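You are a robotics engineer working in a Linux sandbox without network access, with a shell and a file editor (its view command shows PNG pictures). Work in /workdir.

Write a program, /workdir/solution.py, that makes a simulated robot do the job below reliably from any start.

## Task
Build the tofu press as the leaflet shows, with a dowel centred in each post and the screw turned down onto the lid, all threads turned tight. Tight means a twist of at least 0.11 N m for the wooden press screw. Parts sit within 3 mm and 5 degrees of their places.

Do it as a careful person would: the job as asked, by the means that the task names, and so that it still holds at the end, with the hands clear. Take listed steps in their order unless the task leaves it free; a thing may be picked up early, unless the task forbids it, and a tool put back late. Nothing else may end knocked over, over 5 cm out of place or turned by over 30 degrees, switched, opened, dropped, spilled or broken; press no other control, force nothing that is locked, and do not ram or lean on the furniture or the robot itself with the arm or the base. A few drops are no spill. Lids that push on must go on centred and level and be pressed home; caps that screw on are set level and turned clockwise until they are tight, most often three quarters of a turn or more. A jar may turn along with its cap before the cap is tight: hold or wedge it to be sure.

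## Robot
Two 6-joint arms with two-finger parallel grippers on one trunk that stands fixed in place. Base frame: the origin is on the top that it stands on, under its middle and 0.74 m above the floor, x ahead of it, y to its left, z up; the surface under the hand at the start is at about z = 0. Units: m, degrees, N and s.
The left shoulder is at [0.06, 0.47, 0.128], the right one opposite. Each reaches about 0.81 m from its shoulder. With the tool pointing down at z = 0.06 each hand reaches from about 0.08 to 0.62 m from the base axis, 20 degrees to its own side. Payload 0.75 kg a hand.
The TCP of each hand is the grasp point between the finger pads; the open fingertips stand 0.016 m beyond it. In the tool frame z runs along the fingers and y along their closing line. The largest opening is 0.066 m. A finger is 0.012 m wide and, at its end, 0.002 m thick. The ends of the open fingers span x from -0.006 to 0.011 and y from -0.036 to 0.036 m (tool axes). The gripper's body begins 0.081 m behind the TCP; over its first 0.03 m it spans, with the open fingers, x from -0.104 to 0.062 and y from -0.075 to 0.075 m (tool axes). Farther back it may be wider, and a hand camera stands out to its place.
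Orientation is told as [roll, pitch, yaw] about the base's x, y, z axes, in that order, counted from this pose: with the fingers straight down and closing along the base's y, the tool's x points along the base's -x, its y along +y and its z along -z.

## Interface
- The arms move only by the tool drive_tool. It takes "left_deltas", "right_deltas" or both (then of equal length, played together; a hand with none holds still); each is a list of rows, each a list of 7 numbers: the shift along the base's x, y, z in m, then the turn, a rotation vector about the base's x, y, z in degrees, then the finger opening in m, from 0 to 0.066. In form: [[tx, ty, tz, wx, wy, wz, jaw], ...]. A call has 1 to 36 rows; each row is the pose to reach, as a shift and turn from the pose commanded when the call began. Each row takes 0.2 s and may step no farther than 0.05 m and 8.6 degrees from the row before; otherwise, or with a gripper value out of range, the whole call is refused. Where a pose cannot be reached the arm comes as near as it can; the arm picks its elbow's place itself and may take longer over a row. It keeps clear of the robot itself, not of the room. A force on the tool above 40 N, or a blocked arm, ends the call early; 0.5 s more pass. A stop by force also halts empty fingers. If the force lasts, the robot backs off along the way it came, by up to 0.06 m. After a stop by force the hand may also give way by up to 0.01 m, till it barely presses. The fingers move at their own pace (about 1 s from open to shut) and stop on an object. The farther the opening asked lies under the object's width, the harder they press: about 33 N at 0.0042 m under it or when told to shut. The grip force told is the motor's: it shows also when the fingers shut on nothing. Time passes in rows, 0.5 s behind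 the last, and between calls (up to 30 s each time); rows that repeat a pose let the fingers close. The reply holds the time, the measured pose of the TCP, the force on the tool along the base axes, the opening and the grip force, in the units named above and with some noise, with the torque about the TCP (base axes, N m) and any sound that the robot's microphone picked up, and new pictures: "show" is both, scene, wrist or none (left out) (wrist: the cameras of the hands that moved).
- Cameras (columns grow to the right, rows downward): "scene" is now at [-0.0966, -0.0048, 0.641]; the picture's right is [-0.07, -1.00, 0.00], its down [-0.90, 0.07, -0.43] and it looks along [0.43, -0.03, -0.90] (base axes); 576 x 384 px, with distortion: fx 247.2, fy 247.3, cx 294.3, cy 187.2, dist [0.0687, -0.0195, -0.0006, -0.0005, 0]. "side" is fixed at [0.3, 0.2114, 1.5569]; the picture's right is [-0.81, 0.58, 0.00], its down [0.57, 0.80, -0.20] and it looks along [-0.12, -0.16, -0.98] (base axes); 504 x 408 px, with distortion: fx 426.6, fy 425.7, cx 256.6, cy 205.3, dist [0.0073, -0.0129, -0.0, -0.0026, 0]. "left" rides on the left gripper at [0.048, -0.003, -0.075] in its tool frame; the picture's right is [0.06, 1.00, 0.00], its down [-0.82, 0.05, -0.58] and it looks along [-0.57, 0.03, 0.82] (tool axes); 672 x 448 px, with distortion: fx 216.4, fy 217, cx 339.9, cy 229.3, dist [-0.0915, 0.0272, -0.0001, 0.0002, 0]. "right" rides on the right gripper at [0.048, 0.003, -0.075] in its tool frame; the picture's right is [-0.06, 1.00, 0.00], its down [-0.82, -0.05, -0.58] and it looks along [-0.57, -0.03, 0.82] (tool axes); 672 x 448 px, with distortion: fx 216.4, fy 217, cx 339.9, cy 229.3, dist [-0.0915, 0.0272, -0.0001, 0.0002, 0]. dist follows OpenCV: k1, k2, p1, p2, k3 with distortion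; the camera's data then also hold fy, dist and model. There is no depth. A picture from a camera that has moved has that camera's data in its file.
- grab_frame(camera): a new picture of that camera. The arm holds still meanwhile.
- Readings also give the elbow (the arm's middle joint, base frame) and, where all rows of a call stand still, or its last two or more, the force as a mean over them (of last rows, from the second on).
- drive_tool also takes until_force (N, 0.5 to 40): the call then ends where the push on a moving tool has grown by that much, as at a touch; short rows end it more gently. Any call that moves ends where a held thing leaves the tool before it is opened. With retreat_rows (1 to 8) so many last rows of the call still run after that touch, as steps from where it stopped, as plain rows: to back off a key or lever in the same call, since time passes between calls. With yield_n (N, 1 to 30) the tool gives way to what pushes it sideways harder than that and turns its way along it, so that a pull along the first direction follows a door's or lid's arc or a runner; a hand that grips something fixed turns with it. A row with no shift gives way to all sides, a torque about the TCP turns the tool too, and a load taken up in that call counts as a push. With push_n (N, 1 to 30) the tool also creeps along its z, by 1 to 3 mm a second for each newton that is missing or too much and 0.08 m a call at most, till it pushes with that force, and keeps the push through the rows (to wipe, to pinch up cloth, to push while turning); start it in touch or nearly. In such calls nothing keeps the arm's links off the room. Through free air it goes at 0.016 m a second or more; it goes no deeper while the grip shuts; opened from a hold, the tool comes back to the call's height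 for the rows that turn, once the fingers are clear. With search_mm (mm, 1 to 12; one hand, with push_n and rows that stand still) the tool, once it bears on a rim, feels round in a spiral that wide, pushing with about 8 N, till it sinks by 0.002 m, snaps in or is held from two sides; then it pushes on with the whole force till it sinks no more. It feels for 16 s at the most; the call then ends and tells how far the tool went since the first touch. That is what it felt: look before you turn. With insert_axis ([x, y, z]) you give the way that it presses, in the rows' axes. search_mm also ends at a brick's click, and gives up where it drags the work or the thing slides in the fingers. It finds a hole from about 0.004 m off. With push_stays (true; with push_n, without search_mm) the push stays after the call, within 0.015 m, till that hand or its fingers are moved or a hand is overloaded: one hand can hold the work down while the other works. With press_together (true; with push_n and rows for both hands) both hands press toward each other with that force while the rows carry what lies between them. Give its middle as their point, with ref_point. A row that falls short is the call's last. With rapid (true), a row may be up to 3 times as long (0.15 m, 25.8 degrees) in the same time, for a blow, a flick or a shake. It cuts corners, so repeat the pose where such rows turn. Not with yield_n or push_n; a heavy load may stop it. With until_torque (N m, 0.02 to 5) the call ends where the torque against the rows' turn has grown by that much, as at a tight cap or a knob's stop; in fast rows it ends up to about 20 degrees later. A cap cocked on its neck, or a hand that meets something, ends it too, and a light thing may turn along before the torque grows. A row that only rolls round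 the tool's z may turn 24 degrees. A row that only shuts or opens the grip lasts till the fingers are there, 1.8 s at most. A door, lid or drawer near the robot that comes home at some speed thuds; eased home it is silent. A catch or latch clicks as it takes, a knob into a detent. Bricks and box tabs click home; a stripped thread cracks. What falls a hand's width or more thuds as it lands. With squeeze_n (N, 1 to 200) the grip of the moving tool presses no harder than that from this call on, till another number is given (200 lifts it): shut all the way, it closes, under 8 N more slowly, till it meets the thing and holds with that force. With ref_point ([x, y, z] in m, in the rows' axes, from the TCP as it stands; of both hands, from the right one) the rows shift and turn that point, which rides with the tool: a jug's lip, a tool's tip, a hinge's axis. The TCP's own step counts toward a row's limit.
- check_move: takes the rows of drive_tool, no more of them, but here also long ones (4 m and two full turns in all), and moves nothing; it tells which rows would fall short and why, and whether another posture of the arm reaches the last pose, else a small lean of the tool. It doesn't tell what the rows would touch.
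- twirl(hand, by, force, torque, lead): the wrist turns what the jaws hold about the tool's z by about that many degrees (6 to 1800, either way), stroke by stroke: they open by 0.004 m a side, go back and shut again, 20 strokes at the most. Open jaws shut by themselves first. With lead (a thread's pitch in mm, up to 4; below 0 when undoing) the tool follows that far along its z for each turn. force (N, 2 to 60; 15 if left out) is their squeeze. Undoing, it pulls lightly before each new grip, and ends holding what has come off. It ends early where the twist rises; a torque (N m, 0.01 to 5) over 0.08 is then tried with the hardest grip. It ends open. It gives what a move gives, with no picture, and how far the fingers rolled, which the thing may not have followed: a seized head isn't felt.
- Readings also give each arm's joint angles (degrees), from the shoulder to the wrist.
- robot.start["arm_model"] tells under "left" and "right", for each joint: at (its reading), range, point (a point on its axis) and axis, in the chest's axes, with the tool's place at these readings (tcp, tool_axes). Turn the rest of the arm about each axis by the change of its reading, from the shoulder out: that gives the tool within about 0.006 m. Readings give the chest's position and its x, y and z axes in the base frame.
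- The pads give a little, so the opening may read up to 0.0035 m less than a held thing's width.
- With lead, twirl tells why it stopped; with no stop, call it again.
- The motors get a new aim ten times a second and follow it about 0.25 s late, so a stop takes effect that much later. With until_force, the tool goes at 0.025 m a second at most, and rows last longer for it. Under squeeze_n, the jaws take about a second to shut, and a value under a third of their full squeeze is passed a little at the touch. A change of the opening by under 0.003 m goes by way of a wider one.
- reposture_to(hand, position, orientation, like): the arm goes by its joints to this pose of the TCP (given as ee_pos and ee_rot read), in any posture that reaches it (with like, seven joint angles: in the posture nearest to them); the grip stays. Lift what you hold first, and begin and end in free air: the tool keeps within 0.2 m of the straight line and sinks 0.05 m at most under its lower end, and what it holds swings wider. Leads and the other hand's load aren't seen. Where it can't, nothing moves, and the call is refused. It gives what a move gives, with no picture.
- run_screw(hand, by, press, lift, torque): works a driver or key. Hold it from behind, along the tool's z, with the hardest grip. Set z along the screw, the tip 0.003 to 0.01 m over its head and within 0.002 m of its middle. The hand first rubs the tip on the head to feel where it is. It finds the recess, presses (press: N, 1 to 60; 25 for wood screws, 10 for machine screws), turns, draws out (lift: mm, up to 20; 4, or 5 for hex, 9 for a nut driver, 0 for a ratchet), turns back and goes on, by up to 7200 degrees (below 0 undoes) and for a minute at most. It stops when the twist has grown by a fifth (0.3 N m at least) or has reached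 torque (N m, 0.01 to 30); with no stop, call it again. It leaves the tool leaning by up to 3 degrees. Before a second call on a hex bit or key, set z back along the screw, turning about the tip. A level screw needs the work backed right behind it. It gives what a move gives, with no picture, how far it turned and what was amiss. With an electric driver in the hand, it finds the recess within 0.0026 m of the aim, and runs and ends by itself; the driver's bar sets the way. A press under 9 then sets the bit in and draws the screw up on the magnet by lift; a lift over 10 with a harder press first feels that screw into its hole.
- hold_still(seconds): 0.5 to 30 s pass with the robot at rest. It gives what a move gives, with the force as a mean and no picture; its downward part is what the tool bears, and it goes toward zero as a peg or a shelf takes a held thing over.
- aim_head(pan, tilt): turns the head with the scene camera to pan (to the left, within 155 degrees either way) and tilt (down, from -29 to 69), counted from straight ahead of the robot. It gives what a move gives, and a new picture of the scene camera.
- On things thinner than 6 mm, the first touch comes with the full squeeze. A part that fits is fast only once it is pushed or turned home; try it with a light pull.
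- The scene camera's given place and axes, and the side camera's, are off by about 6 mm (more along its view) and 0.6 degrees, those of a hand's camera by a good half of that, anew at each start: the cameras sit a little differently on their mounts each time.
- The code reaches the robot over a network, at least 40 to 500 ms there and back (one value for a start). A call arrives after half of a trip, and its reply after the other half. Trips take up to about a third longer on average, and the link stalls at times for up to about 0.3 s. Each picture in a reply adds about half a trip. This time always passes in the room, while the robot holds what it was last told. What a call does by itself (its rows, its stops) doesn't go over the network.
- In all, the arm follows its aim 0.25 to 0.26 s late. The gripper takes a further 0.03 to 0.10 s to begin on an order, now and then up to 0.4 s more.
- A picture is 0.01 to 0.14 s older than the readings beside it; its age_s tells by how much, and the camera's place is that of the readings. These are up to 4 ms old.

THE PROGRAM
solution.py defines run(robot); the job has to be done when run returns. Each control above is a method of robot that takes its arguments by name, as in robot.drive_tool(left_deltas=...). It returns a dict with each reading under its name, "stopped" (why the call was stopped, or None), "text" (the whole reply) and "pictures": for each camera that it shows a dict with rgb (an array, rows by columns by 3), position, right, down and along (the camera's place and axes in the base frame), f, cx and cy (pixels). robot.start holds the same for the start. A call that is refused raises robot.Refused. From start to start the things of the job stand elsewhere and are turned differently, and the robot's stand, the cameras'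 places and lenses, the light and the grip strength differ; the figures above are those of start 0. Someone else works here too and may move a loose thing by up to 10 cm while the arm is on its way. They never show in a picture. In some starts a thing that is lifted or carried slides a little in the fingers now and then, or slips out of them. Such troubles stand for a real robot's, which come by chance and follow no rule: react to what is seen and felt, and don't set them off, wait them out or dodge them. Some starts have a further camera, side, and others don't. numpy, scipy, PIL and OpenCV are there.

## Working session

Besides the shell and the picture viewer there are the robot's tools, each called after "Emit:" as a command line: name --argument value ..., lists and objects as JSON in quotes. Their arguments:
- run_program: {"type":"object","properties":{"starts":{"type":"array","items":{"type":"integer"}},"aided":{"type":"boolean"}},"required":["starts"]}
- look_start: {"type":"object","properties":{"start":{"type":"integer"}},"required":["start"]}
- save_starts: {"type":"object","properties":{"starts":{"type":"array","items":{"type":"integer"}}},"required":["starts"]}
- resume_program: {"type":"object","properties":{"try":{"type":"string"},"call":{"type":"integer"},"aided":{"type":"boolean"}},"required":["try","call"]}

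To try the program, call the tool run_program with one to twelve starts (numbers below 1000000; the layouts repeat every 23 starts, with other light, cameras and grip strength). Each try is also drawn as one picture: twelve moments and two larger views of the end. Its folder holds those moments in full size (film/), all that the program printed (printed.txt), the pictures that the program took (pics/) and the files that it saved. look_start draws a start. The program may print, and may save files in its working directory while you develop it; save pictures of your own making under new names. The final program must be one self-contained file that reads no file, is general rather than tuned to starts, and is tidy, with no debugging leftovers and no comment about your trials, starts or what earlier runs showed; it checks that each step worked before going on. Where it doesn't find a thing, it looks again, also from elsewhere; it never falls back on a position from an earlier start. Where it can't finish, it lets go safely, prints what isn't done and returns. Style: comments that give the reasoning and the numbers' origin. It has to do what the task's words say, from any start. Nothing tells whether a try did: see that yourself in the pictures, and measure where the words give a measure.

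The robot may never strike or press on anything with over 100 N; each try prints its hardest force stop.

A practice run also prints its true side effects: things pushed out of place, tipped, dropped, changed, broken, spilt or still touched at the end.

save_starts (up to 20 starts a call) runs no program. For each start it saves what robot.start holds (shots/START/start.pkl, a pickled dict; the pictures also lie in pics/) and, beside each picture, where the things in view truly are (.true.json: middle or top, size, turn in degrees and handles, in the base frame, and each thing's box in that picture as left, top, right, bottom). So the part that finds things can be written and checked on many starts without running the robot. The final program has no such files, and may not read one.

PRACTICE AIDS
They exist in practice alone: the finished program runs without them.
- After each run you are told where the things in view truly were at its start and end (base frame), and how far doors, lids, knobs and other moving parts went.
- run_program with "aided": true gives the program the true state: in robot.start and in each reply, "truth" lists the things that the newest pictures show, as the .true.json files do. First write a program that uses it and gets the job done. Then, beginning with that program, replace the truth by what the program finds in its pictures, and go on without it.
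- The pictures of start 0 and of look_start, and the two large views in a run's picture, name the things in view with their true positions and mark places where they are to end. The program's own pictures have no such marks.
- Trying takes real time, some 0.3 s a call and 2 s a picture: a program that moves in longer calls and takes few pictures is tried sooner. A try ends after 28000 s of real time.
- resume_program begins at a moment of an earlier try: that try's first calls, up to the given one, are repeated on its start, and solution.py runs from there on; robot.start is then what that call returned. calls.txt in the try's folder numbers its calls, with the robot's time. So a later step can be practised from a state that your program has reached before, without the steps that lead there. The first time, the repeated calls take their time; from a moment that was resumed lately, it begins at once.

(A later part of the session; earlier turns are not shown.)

```bash
cd /workdir && ls && wc -l dev/*.py solution.py final_034.py
```

```text
__pycache__
build.sh
dev
dev_bak_024
dev_bak_025
dev_bak_027
dev_bak_028
dev_bak_029
dev_bak_031
dev_bak_032
dev_bak_033
dev_bak_034
dev_bak_035
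final_034.py
pics
runs
shots
solution.py
start0
tmp
    98 dev/dbg.py
     1 dev/flag.py
    53 dev/k0.py
    29 dev/k1.py
   166 dev/p1_geom.py
   183 dev/p2_parts.py
   212 dev/p3_fit.py
   245 dev/p4_arm.py
   133 dev/p5_see.py
   304 dev/p6_find.py
   411 dev/p7_plan.py
   503 dev/p8_work.py
   528 dev/p9_job.py
    29 dev/sab.py
    89 dev/shapes_par.py
    29 dev/x0.py
    53 dev/x1.py
    23 dev/x10.py
    39 dev/x11.py
    14 dev/x2.py
    16 dev/x3.py
    36 dev/x4.py
    36 dev/x5.py
    27 dev/x6.py
    14 dev/x7.py
    44 dev/x8.py
     3 dev/x9.py
  2784 solution.py
  2606 final_034.py
  8708 total
ALWAYS pipe offline scripts through 2>&1 | tail -N (a recursion traceback once ate 25k tokens)
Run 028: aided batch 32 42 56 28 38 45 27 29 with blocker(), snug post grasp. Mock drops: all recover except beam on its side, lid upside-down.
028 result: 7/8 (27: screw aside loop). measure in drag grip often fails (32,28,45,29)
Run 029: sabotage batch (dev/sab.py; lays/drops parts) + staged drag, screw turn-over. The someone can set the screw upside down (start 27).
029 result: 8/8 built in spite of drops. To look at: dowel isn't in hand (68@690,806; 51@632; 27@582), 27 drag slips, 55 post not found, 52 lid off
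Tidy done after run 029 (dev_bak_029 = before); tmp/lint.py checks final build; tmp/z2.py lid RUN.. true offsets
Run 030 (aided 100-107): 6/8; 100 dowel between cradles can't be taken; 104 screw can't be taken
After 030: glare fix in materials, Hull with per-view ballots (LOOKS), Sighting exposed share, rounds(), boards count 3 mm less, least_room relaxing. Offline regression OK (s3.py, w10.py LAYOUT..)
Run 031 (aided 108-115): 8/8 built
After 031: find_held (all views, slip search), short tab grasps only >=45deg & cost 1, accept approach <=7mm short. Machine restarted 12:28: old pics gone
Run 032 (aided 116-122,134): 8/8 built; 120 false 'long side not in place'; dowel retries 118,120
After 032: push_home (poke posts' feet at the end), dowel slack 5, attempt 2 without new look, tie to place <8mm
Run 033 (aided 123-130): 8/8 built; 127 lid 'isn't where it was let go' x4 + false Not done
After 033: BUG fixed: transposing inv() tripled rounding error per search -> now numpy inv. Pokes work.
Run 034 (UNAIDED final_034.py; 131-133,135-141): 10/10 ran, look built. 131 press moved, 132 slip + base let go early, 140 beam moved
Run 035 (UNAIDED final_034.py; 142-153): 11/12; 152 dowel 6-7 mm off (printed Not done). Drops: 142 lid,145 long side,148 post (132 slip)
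```

```bash
cd /workdir && cat dev/p9_job.py
```

```text
# ---------------------------------------------------------------- building the press

class Step:
    """One kind of part in the leaflet's order. Lengths are given in mm and kept in m.

    `places` are its poses in the base's frame, and `anchors` its points that meet the parts before it. It touches
    those when it still has `mouth` to go, and is brought in from `lead_in`. Along its own axes, `sway` is how far it is
    moved to and fro to find the opening, and `limits` how far from its place it may seem before it is fitted anew:
    3 mm where the press itself holds it closer than the cameras can tell, else a camera's error less.
    The first push ends `short` of its place, or up to `slack` before that. Its `cover` is the later part that hides it
    or holds it down.
    """

    def __init__(self, name, places, anchors, mouth, lead_in, sway, limits, cover=None, short=0, slack=0):
        self.name, self.cover = name, cover
        self.mouth, self.lead_in, self.short, self.slack = np.array([mouth, lead_in, short, slack]) * 1e-3
        # A round part may be turned about its own axis, so only that axis has to point the right way.
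        self.axes = {"dowel": [1], "screw": [2]}.get(name, [0, 1, 2])
        self.anchors, self.sway, self.limits = (np.array(values) * 1e-3 for values in (anchors, sway, limits))
        self.places = [pose(np.array(place[:3]) * 1e-3, place[3] * DEG * Z) for place in places]

    def misfit(self, place, seat):
        """How far a part is from its place; 1 is at the limit."""
        off = inv(place) @ seat
        shift, tilt = off[:3, 3] / self.limits, max(norm((off - np.eye(4))[:3, k]) for k in self.axes)
        return max(norm(shift[:2]), abs(shift[2]), tilt / (4 * DEG))


STEPS = [Step("long side", [(0, -45.05, 45, 0), (0, 45.05, 45, 0)], [(-70, 0, -32), (70, 0, -32)],
              mouth=5, lead_in=30, sway=(0, 2.5, 0), limits=(3, 3, 2), cover="short side"),
         Step("short side", [(-60, 0, 47.5, 90), (60, 0, 47.5, 90)], [(-45, 0, 20), (45, 0, 20)],
              mouth=27.3, lead_in=63, sway=(0, 2.5, 0), limits=(3, 3, 2), cover="lid"),
         Step("lid", [(0, 0, 57.5, 0)], [(-60, 0, 10), (60, 0, 10), (0, -45, 10), (0, 45, 10)],
              mouth=55, lead_in=80, sway=(2.5, 2, 0), limits=(2, 2, 2), cover="beam"),
         Step("post", [(-111.8, 0, 68.2, 0), (111.8, 0, 68.2, 0)], [(0, -20, -55), (0, 20, -55)],
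              mouth=31.2, lead_in=45, sway=(0, 0, 2.5), limits=(1.8, 3.5, 3), cover="beam"),
         Step("beam", [(0, 0, 115.2, 0)], [(-112, 0, 30), (112, 0, 30)],
              mouth=50, lead_in=72, sway=(3.5, 0, 0), limits=(3, 3, 2.2), cover="dowel"),
         # Held by its end, a dowel goes in only so far before the fingers meet the post.
         Step("dowel", [(-112, 0, 127.7, 0), (112, 0, 127.7, 0)], [(0, -10, 0), (0, 10, 0)],
              mouth=47, lead_in=62, sway=(2.5, 0, 0), limits=(5, 1.5, 3.5), short=20, slack=5),
         Step("screw", [(0, 0, 135, 0)], [(0, 0, -10)],
              mouth=34.2, lead_in=45, sway=(2, 0, 0), limits=(3, 3, 3), short=30.2)]
STEP = {step.name: step for step in STEPS}
# The screw sinks 8 mm a turn (measured). It is turned till the twist has grown by well over the 0.11 N m asked for.
PITCH, TIGHT = 0.008, 0.18


def pokes():
    """Ways to lay the shut fingers' tips against a post's outer face, 23 mm above the base, in the post's frame.

    They come aslant from either side, with the camera towards the press, and lean so that only the tips touch.
    """
    for lean, tilt, side, roll in itertools.product((22, 30), (45, 55, 65), (-1, 1), (-55, -30, 0, 30, 55)):
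        way = turn(side * tilt * DEG * X) @ turn(lean * DEG * Y) @ -Z
        closing = turn(roll * DEG * way) @ unit(np.cross(X, way))
        yield Grasp(np.array([0.0165, -0.005 * side, -0.025]), closing, way, 0.001, 0, False, 0)


def zone_around(T, margin):
    """The room that the press needs, with its posts on their way in, and a margin in mm."""
    return Body(T, block_shape(((-170 - margin, 170 + margin), (-95 - margin, 95 + margin), (-20, 200))))


class Builder(Worker):
    """Fits the parts, one after the other."""

    def __init__(self, robot):
        super().__init__(robot)
        self.tight, self.drags, self.idle_twists = False, 0, []

    def way_in(self, step, place):
        """The direction in the room in which a part goes home."""
        if step.name == "post":
            return -np.sign(place[0, 3]) * self.base.T[:3, 0]
        return (self.base.T @ place)[:3, 1] if step.name == "dowel" else -self.base.T[:3, 2]

    def goal(self, step, place, back=0.0):
        """The pose in the room of a part that has `back` to go, suited to the parts that it meets as they really sit.

        Those have play, so the nearer it is to home, the more it draws them to where they belong.
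        """
        T, mates = self.base.T @ place, [self.base] + [part for part in self.fitted() if part.name != step.name]
        points, moves = apply(T, step.anchors), []
        for point in points:
            mate = min(mates, key=lambda body: depth_in(body.shape, apply(inv(body.T), point)).min())
            moves.append(apply(mate.T @ inv(self.base.T @ mate.place), point) - point)
        spokes = points - points.mean(0)
        twist = np.cross(spokes, moves)[:, 2].sum() / ((spokes[:, :2] ** 2).sum() + 1e-5)
        share = 1 if step.name in ("dowel", "screw") else np.clip(1.2 * back / step.mouth, 0, 1)
        return shifted(nudged(T, np.r_[np.mean(moves, 0), 0, 0, twist] * share), -self.way_in(step, place) * back)

    def free_places(self, step):
        """The places of a step that no part has yet, each in every way round that a part can sit there."""
        taken = [part.place for part in self.fitted() if part.name == step.name]
        turns = range(0, 360, 60 if step.name == "screw" else 180)
        return [place @ pose(rot=by * DEG * Z) for place in step.places for by in turns
                if all(norm(gap(other, place)[:3]) > 0.01 for other in taken)]

    def paths(self, step):
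        """For each free place: the place and the poses on the way into it."""
        end = step.short * (step.name != "screw")
        return [(place, [shifted(self.goal(step, place, step.lead_in), 0.004 * Z), self.goal(step, place, end)])
                for place in self.free_places(step)]

    def sway(self, arm, point, twists):
        """Moves a held point to and fro with the waist and the wrist; shoulder and elbow would stick and jump."""
        tools = arm.tool_at(arm.aim + np.vstack([np.zeros(6), 1e-5 * np.eye(6)]))
        frames = tools @ pose(apply(inv(arm.tool), point))
        slope = np.array([gap(T, frames[0]) for T in frames[1:]]).T / 1e-5
        weight = np.diag(1 / spread(0.1, (0.8, 0.8, 0.1)) ** 2)
        stiff = np.diag(1 / (np.array([5, 0.01, 0.01, 5, 5, 5]) * DEG) ** 2)
        steps = np.linalg.solve(slope.T @ weight @ slope + stiff, slope.T @ weight @ np.transpose(twists)).T
        arm.follow(arm.aim + steps, pressing=True)

    def insert(self, arm, step, place, eyes, short):
        """Brings the held part to its mouth by sight and presses it in by stages, swaying it where it sticks."""
        part = arm.held

        def left():
            """How far the end of the part that is farthest from home still has to go."""
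            self.measure(arm, *eyes)
            apart = apply(self.goal(step, place), step.anchors) - apply(part.T, step.anchors)
            rest = apart @ self.way_in(step, place)
            log("  off", mm(gap(inv(self.goal(step, place, rest.max())) @ part.T, np.eye(4))), round(rest.max() * 1e3, 1), truth(self, part), arm.width)  #DBG
            return rest.max()

        def press_to(back):
            self.steer(arm, self.goal(step, place, back), 0.003)
            for size in (0, 1, 1.6):
                if size:
                    log("   sway", size)  #DBG
                    sizes = np.sin(np.arange(1, 25) * math.pi / 4) * np.linspace(0.4, 1, 24) * size
                    self.sway(arm, part.T[:3, 3], sizes[:, None] * np.r_[part.T[:3, :3] @ step.sway, 0, 0, 0])
                if left() < max(back + 0.003, short + step.slack * bool(short) + 0.0025):
                    return True
            return False

        rest = left()
        if rest > step.mouth + 0.012:
            # It is lined up before it goes on, as it passes close by other parts on its way to the mouth.
            self.steer(arm, self.goal(step, place, max(rest, step.lead_in)))
        for attempt in range(4):
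            if attempt or rest > step.mouth - 0.004:
                self.steer(arm, self.goal(step, place, step.mouth + 0.007))
                # One try goes by the pictures from where the part stuck, in case those from here mislead.
                rest = step.mouth + 0.007 if attempt == 2 else left()
                arm.home_in(self.goal(step, place, step.mouth + 0.004) @ inv(part.grip))
            stops = [step.mouth - depth for depth in (0.006, 0.016, 0.034)]
            stops = [back for back in stops if short + 0.003 < back < rest - 0.003]
            if all(press_to(back) for back in stops + [short - 0.0015 * (step.name != "dowel")]):
                break
        else:
            raise Trouble(f"the {part.name} doesn't find its way in")
        for _ in range(3):
            if not short and step.misfit(self.goal(step, place), part.T) > 0.6:
                arm.home_in(self.goal(step, place) @ inv(part.grip))
                left()

    def stroke(self, arm, rest):
        """Turns the held screw as far as the wrist goes. Returns whether it has got tight.

        It goes fast till 2 mm above the lid, and from there in short steps with a look at the twist after each.
        """
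        end = HIGHEST[5] - 4 * DEG
        arm.wind(np.clip((rest - 0.002) / PITCH * 2 * math.pi, 0, end - arm.aim[5]), 7 * DEG, PITCH, until_torque=0.3)
        log("   fast", round(rest * 1e3, 1), round(arm.q[5] / DEG), round(arm.twist, 3), round(arm.tool[2, 3] * 1e3, 1), arm.width)  #DBG
        if rest > 0.003:
            self.idle_twists += [self.twist(arm)]
        idle, rise = np.median(self.idle_twists or [0.06]), 0
        while arm.aim[5] < end - 8 * DEG:
            try:
                arm.wind((2 if rise > TIGHT / 3 else 8) * DEG, 2 * DEG, PITCH, until_torque=TIGHT)
            except Trouble:
                self.check_hold(arm)
            rise = arm.twist - idle
            log("   slow", round(arm.command[5] / DEG, 1), round(arm.q[5] / DEG, 1), round(rise, 3), round(arm.tool[2, 3] * 1e3, 1), screw_truth(arm))  #DBG
            if rise > TIGHT and self.twist(arm) - idle > TIGHT:
                overdo(self, arm, idle)  #DBG
                return True
        return False

    def twist(self, arm):
        """The mean of some readings, as a single one is off by about 0.03 N m."""
        twists = [arm.twist]
        for _ in range(3):
            arm.read(self.robot.hold_still(seconds=0.5))
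            twists.append(arm.twist)
        log("   twists", np.round(twists, 3).tolist())  #DBG
        return np.mean(twists)

    def tighten(self, arm, step, place, eyes):
        """Turns the screw down stroke by stroke, and sees after each how far it has sunk."""
        part = arm.held
        for _ in range(10):
            rest = (part.T - self.goal(step, place))[2, 3]
            if rest > step.mouth - 0.005:
                # Until its thread has taken, the screw needs a light push: the arm gives about 1 N for each mm.
                turned = yaw_of(inv(self.base.T @ place) @ part.T)
                self.steer(arm, self.goal(step, place, rest - 0.003) @ pose(rot=turned * Z))
            tight = self.stroke(arm, rest)
            self.check_hold(arm)
            if tight:
                if (part.T - self.goal(step, place))[2, 3] > 0.005:
                    raise Trouble("the screw is stuck before it reaches the lid")
                self.tight = True
                arm.relax()
                for _ in range(3):
                    self.measure(arm, *eyes)
                    if self.centre_beam(arm):
                        break
                return
            self.release(arm, leave=False)
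            upright, ways = pose(part.T[:3, 3], yaw_of(part.T) * Z), [way for way in part.grasps if way.firm]
            grasp = ways[arm.wound_back([upright @ way.T for way in ways])]
            arm.swing([np.r_[arm.q[:5], arm.joints_for(upright @ grasp.T)[5]]])
            self.inspect(part, arm, *eyes)
            arm.home_in(shifted(upright, part.T[:3, 3] - upright[:3, 3]) @ grasp.T)
            self.shut_on(part, arm, grasp)
            part.seat = None
            self.centre_beam(arm)
        raise Trouble("the screw doesn't get tight")

    def centre_beam(self, arm):
        """Leads the beam back over the base's middle by the held screw. Returns whether it was there already.

        The beam has play. It wanders with the hand that turns the screw, and would take posts and dowels along.
        """
        off = self.kinds["beam"][0].seat[:3, 3] * (1, 1, 0)
        log("   beam", off[:2] * 1e3, truth(self, self.kinds["beam"][0]))  #DBG
        if norm(off) < 0.001:
            return True
        arm.home_in(shifted(arm.tool, -self.base.T[:3, :3] @ off))
        return False

    def release(self, arm, leave=True):
        """Lets go of a part that sits in the press."""
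        part = arm.held
        part.has_sat, part.centred, part.seat = True, False, inv(self.base.T) @ arm.tool @ part.grip
        self.let_go(arm, leave)

    def fit(self, step, place, arm):
        """Fits the held part into its place, lets go, and looks at how it sits."""
        part = arm.held
        part.place, short = place, 0 if part.has_sat else step.short
        poses = [part.T, self.goal(step, place, short), self.goal(step, place, step.mouth)]
        if step.name == "screw":
            poses = [self.goal(step, place) @ pose(rot=by * DEG * Z) for by in range(0, 360, 30)] + poses
        eyes = self.watch(arm, part, part.grip, poses)
        if not (step.name == "screw" and part.has_sat):
            self.insert(arm, step, place, eyes, short)
        if step.name == "screw":
            part.has_sat = True
            self.tighten(arm, step, place, eyes)
        self.release(arm)
        self.inspect(part, arm, *eyes)
        self.park(self.other(arm), arm)

    def take_again(self, step, part):
        """Takes hold of a part where it sits in the press. Returns the arm, or None if neither has room for that."""
        ways, home = [way for way in part.grasps if way.firm], self.goal(step, part.place)
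        if step.name == "screw":
            home = shifted(part.T, (home - part.T)[:3, 3])
        ratings = [self.rate(arm, ways, [home, part.T], part) + self.rate(arm, ways, [home], part)
                   - [way.cost for way in ways] for arm in self.arms]
        hand, way = np.unravel_index(np.argmax(ratings), np.shape(ratings))
        part.refits += 1
        log("REFIT", part.name, hand, np.max(ratings), ways[way].T[:3, 3] * 1e3)  #DBG
        if np.max(ratings) == -np.inf:
            return None
        arm = self.arms[hand]
        self.take_hold(part, arm, ways[way], lambda: self.inspect(part, arm))
        part.seat = None
        return arm

    def refit(self, step, part):
        arm = self.take_again(step, part)
        if arm:
            self.fit(step, part.place, arm)

    def review(self, dowel):
        """Looks at a dowel from as nearly straight above as an arm can, where both its ends show against the post."""
        middle = dowel.T[:3, 3]
        for lean, arm in itertools.product((0, -15, 15, -30, 30), self.arms):
            eye = middle + 0.15 * self.base.T[:3, :3] @ turn(lean * DEG * Y) @ Z
            q = arm.joints_for(np.array([gaze(arm, eye, middle, heading) for heading in np.arange(0, 360, 15) * DEG]))
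            merit = np.minimum(leeway(q) / (4 * DEG), self.clearance(arm, q, OPEN) / 0.018)
            if merit.max() > 1:
                arm.swing(self.route(arm, q[merit.argmax()]))
                self.inspect(dowel, arm)
                return self.park(arm)

    def centre(self, step, dowel):
        """Sees whether a dowel is centred in its post, and else slides and turns it by as much as it is off.

        From above its place shows to about 0.5 mm. Held, it is mostly hidden, so the slide goes by the arm's readings.
        """
        self.review(dowel)
        off = gap(inv(dowel.T) @ self.goal(step, dowel.place), np.eye(4))
        dowel.centred = abs(off[1]) < step.limits[1] and abs(off[5]) < 3.5 * DEG
        log("CENTRE", dowel.place[0, 3], mm(off), dowel.centred)  #DBG
        arm = None if dowel.centred else self.take_again(step, dowel)
        if arm:
            T = dowel.T @ pose(off[1] * Y, off[5] * Z)
            for _ in range(4):
                self.steer(arm, T, 0.003)
                log("  slid", mm(gap(inv(T) @ arm.tool @ dowel.grip, np.eye(4))))  #DBG
                if abs((inv(T) @ arm.tool @ dowel.grip)[1, 3]) < 0.0006:
                    break
            self.release(arm)
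            self.inspect(dowel, arm)
            self.park(arm)

    def doubt_dowels(self):
        """The dowels lie loose on the beam, so they are looked at again whenever the press may have been rocked."""
        for dowel in self.kinds["dowel"]:
            dowel.centred = False

    def push_home(self, post):
        """Pushes a post's foot back into its notch with the fingertips, as the beam leaves no room to take hold of it.

        Aiming 4 mm too far presses with about 4 N, which moves the post but not the whole press.
        """
        def place(out):
            return self.base.T @ pose(post.place[:3, 3], math.pi * Z * (post.place[0, 3] < 0)) @ pose(out * X)

        ways = list(pokes())
        ratings = [self.rate(arm, ways, [place(-0.004), place(0.012)], post) for arm in self.arms]
        hand, way = np.unravel_index(np.argmax(ratings), np.shape(ratings))
        arm, poke, back = self.arms[hand], ways[way], pose(-BACK_OFF * Z)
        post.pushes += 1
        log("POKE", arm.name, way, round(np.max(ratings), 2), post.seat[:3, 3] * 1e3, truth(self, post))  #DBG
        if np.max(ratings) > -np.inf:
            arm.jaw = poke.opening
            self.go(arm, place(0.012) @ poke.T @ back)
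            self.measure(arm)
            arm.line(place(0.012) @ poke.T, 0.008)
            arm.line(place(-0.004) @ poke.T, 0.002)
            log("  poked", (inv(place(0)) @ arm.tool @ inv(poke.T))[:3, 3] * 1e3); show("poke", [arm.look()], [self.base] + self.fitted())  #DBG
            arm.line(place(0.012) @ poke.T, 0.006)
            arm.line(place(0.012) @ poke.T @ back, 0.008)
            self.inspect(post, arm)
            self.park(arm)

    def move_aside(self, part, site):
        """Sets a part down out of the way, where it can be taken from to go into a press that stands at the site."""
        actual, neighbour = self.base.T, self.blocker(part)
        if neighbour:
            self.kept_free.append(Body(part.T, block_shape([(-170, 170)] * 3)))
            part = neighbour
        self.put_base(site)
        paths = [path for _, path in self.paths(STEP[part.name])]
        self.put_base(actual)
        plan = self.stopover(part, paths)
        if plan is None:
            # The balls that stand for the hand are a few mm bigger than it is, so the next try may ask for less room.
            self.least_room = max(self.least_room - 0.002, -0.005)
            raise Trouble(f"the {part.name} can't be taken where it lies")
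        _, part, arm, grasp, path = plan
        log("ASIDE", part.name, arm.name, part.T[:3, 3] * 1e3, part.T[2, :3], path[-1][:3, 3] * 1e3, path[-1][2, :3])  #DBG
        self.pick(part, arm, grasp)
        self.set_down(arm, path[-1])
        self.park()

    def inside(self, zone):
        """The loose parts that reach into a zone."""
        return [part for part in self.loose()
                if part.T is not None and distance(carried(part.shape, part.T[None]), 0.0, [zone])[0] < 0]

    def bring_base(self):
        """One move towards having the base at the site, with nothing near it. Returns whether no move was needed.

        A base that has parts in it is fetched back only from well off the site, and only where a hand can take it.
        """
        site, begun = self.choose_site(), bool(self.fitted())
        self.kept_free, off = [zone_around(site, 20)], gap(site, self.base.T)
        there = max(norm(off[:2]) / 0.014, abs(math.sin(off[5])) / 0.08) < (2.2 if begun else 1) or self.drags > 8
        crowding, plan = [] if there and begun else self.inside(self.kept_free[0]), None
        if not there:
            ways = list(itertools.islice(self.base_ways(site), 8))
            parts = [part for part in self.loose() if part.T is not None]
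            poses = min(ways, key=lambda poses: len(self.in_the_way(poses, parts, 0.012)), default=None)
            if ways:
                crowding = self.in_the_way(poses, parts, 0.012) + crowding
                self.kept_free += [Body(T, self.base.shape) for T in poses[::3]]
                plan = not crowding and self.drag_plan(poses)
        if crowding:
            self.move_aside(crowding[0], site)
        elif plan:
            self.drags += 1
            self.drag(*plan)
            log("DRAGGED", plan[0].name, mm(gap(self.base.T, plan[2][-1])))  #DBG
            self.park()
        elif not there and not begun:
            self.drags += 3
            raise Trouble("the base can't be brought to where both arms reach it")
        return not crowding and not plan

    def advance(self, step):
        """One move towards having a part of this kind in its place."""
        self.kept_free, crowding = [zone_around(self.base.T, 20)], self.inside(zone_around(self.base.T, 0))
        parts = crowding[:1] or [part for part in self.kinds[step.name] if part.seat is None and part.T is not None]
        if not parts:
            raise Trouble(f"a {step.name} isn't found")
        ways = self.paths(STEP[parts[0].name])
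        plan = parts[0].name == step.name and self.direct(parts, [path for _, path in ways])
        if not plan:
            return self.move_aside(parts[0], self.base.T)
        _, part, arm, grasp, path = plan
        place = next(place for place, each in ways if each is path)
        if step.name == "screw":
            place, path = ways[arm.wound_back([each[0] @ grasp.T for _, each in ways])]
        log("PLAN", part.name, arm.name, round(plan[0], 2), "cost", grasp.cost, place[:3, 3] * 1e3)  #DBG
        self.pick(part, arm, grasp)
        self.carry(arm, path[0])
        mark(self, "carried", step, place, arm)  #DBG
        self.fit(step, place, arm)

    def misfit(self, part):
        step = STEP[part.name]
        return step.misfit(inv(self.base.T) @ self.goal(step, part.place), part.seat)

    def adopt(self):
        """Counts a loose part that is found on its way into a place as sitting there, to be pushed home."""
        for part in self.loose():
            step = STEP[part.name]
            for place in self.free_places(step) if part.T is not None else ():
                rest = (self.goal(step, place) - part.T)[:3, 3] @ self.way_in(step, place)
                off = gap(self.goal(step, place, rest), part.T)
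                tilt = max(norm((self.base.T @ place - part.T)[:3, k]) for k in step.axes)
                if -0.003 < rest < step.mouth - 0.001 and norm(off[:3]) < 0.005 and tilt < 10 * DEG:
                    part.place, part.seat, part.has_sat = place, inv(self.base.T) @ part.T, True
                    log("ADOPT", part.name, rest)  #DBG
                    break

    def mend(self, step, part):
        """One move to better a part that sits in the press. Returns whether one was called for."""
        # A covered part is seen less well, and is taken again only if it is clearly off.
        buried = any(each.name == step.cover for each in self.fitted())
        off = self.misfit(part) > (1.6 if buried else 1)
        if step.name == "dowel":
            action, needed = self.centre, not part.centred and part.refits < 9
        else:
            action, needed = self.refit, (not self.tight if step.name == "screw" else off) and part.refits < 4
        if needed:
            action(step, part)
        return needed

    def move(self):
        """Does the next thing that the leaflet calls for. Returns whether nothing was left to do."""
        if self.kinds["beam"][0].seat is None and not self.bring_base():
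            return False
        # Turning the screw rocks the beam, which walks the posts outward by up to 3 mm.
        for post in [part for part in self.fitted() if part.name == "post" and self.tight]:
            if post.pushes < (3 if abs(post.seat[0, 3]) - abs(post.place[0, 3]) > 0.0013 else 1):
                self.push_home(post)
                self.doubt_dowels()
                return False
        for step in STEPS:
            parts = self.kinds[step.name]
            if any(self.mend(step, part) for part in parts if part.seat is not None):
                return False
            if any(part.seat is None for part in parts):
                self.advance(step)
                return False
        return True

    def empty(self, arm):
        """Gets rid of a held part: one that sits in the press stays there, another is drawn out and set down."""
        part = arm.held
        self.check_hold(arm)
        if part.has_sat:
            return self.release(arm)
        if part.place is not None:
            self.steer(arm, self.goal(STEP[part.name], part.place, STEP[part.name].lead_in))
        self.put_away(arm)

    def recover(self):
        """Brings both hands, empty, to their resting places, whatever goes wrong on the way."""
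        def attempt(action, *arguments):
            try:
                action(*arguments)
            except (Trouble, self.robot.Refused) as trouble:
                print("while clearing up:", trouble)

        for arm in sorted(self.arms, key=lambda arm: arm.held is not None):
            for action in (self.empty, self.lower):
                if arm.held:
                    attempt(action, arm)
            attempt(self.withdraw, arm)
            attempt(self.park, arm)
            arm.resync()

    def build(self):
        """Builds the press. After any trouble it clears up, looks at everything again and goes on from what it sees."""
        troubles, moves, done = 0, 0, False
        for arm in self.arms:
            arm.resync()
        while not done and troubles < 12 and moves < 70:
            try:
                self.survey()
                self.adopt()
                self.doubt_dowels()
                while not done and moves < 70:
                    moves += 1
                    mark(self, "move")  #DBG
                    done = self.move()
            except (Trouble, self.robot.Refused) as trouble:
                troubles += 1
                print("trouble:", trouble)
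                mark(self, "trouble")  #DBG
                if self.tried:
                    # The grasp may have been to blame, so next time another one is liked a little better.
                    self.tried.cost += 0.25
                self.recover()
        self.report()

    def report(self):
        undone = [f"a {part.name} isn't in its place" for part in self.parts
                  if part.seat is None or self.misfit(part) > 1.7 and not part.centred]
        undone += ["the screw isn't tight"] * (not self.tight)
        print("Not done: " + "; ".join(undone) if undone else "The press is built and its screw is tight.")


def run(robot):
    Builder(robot).build()
```

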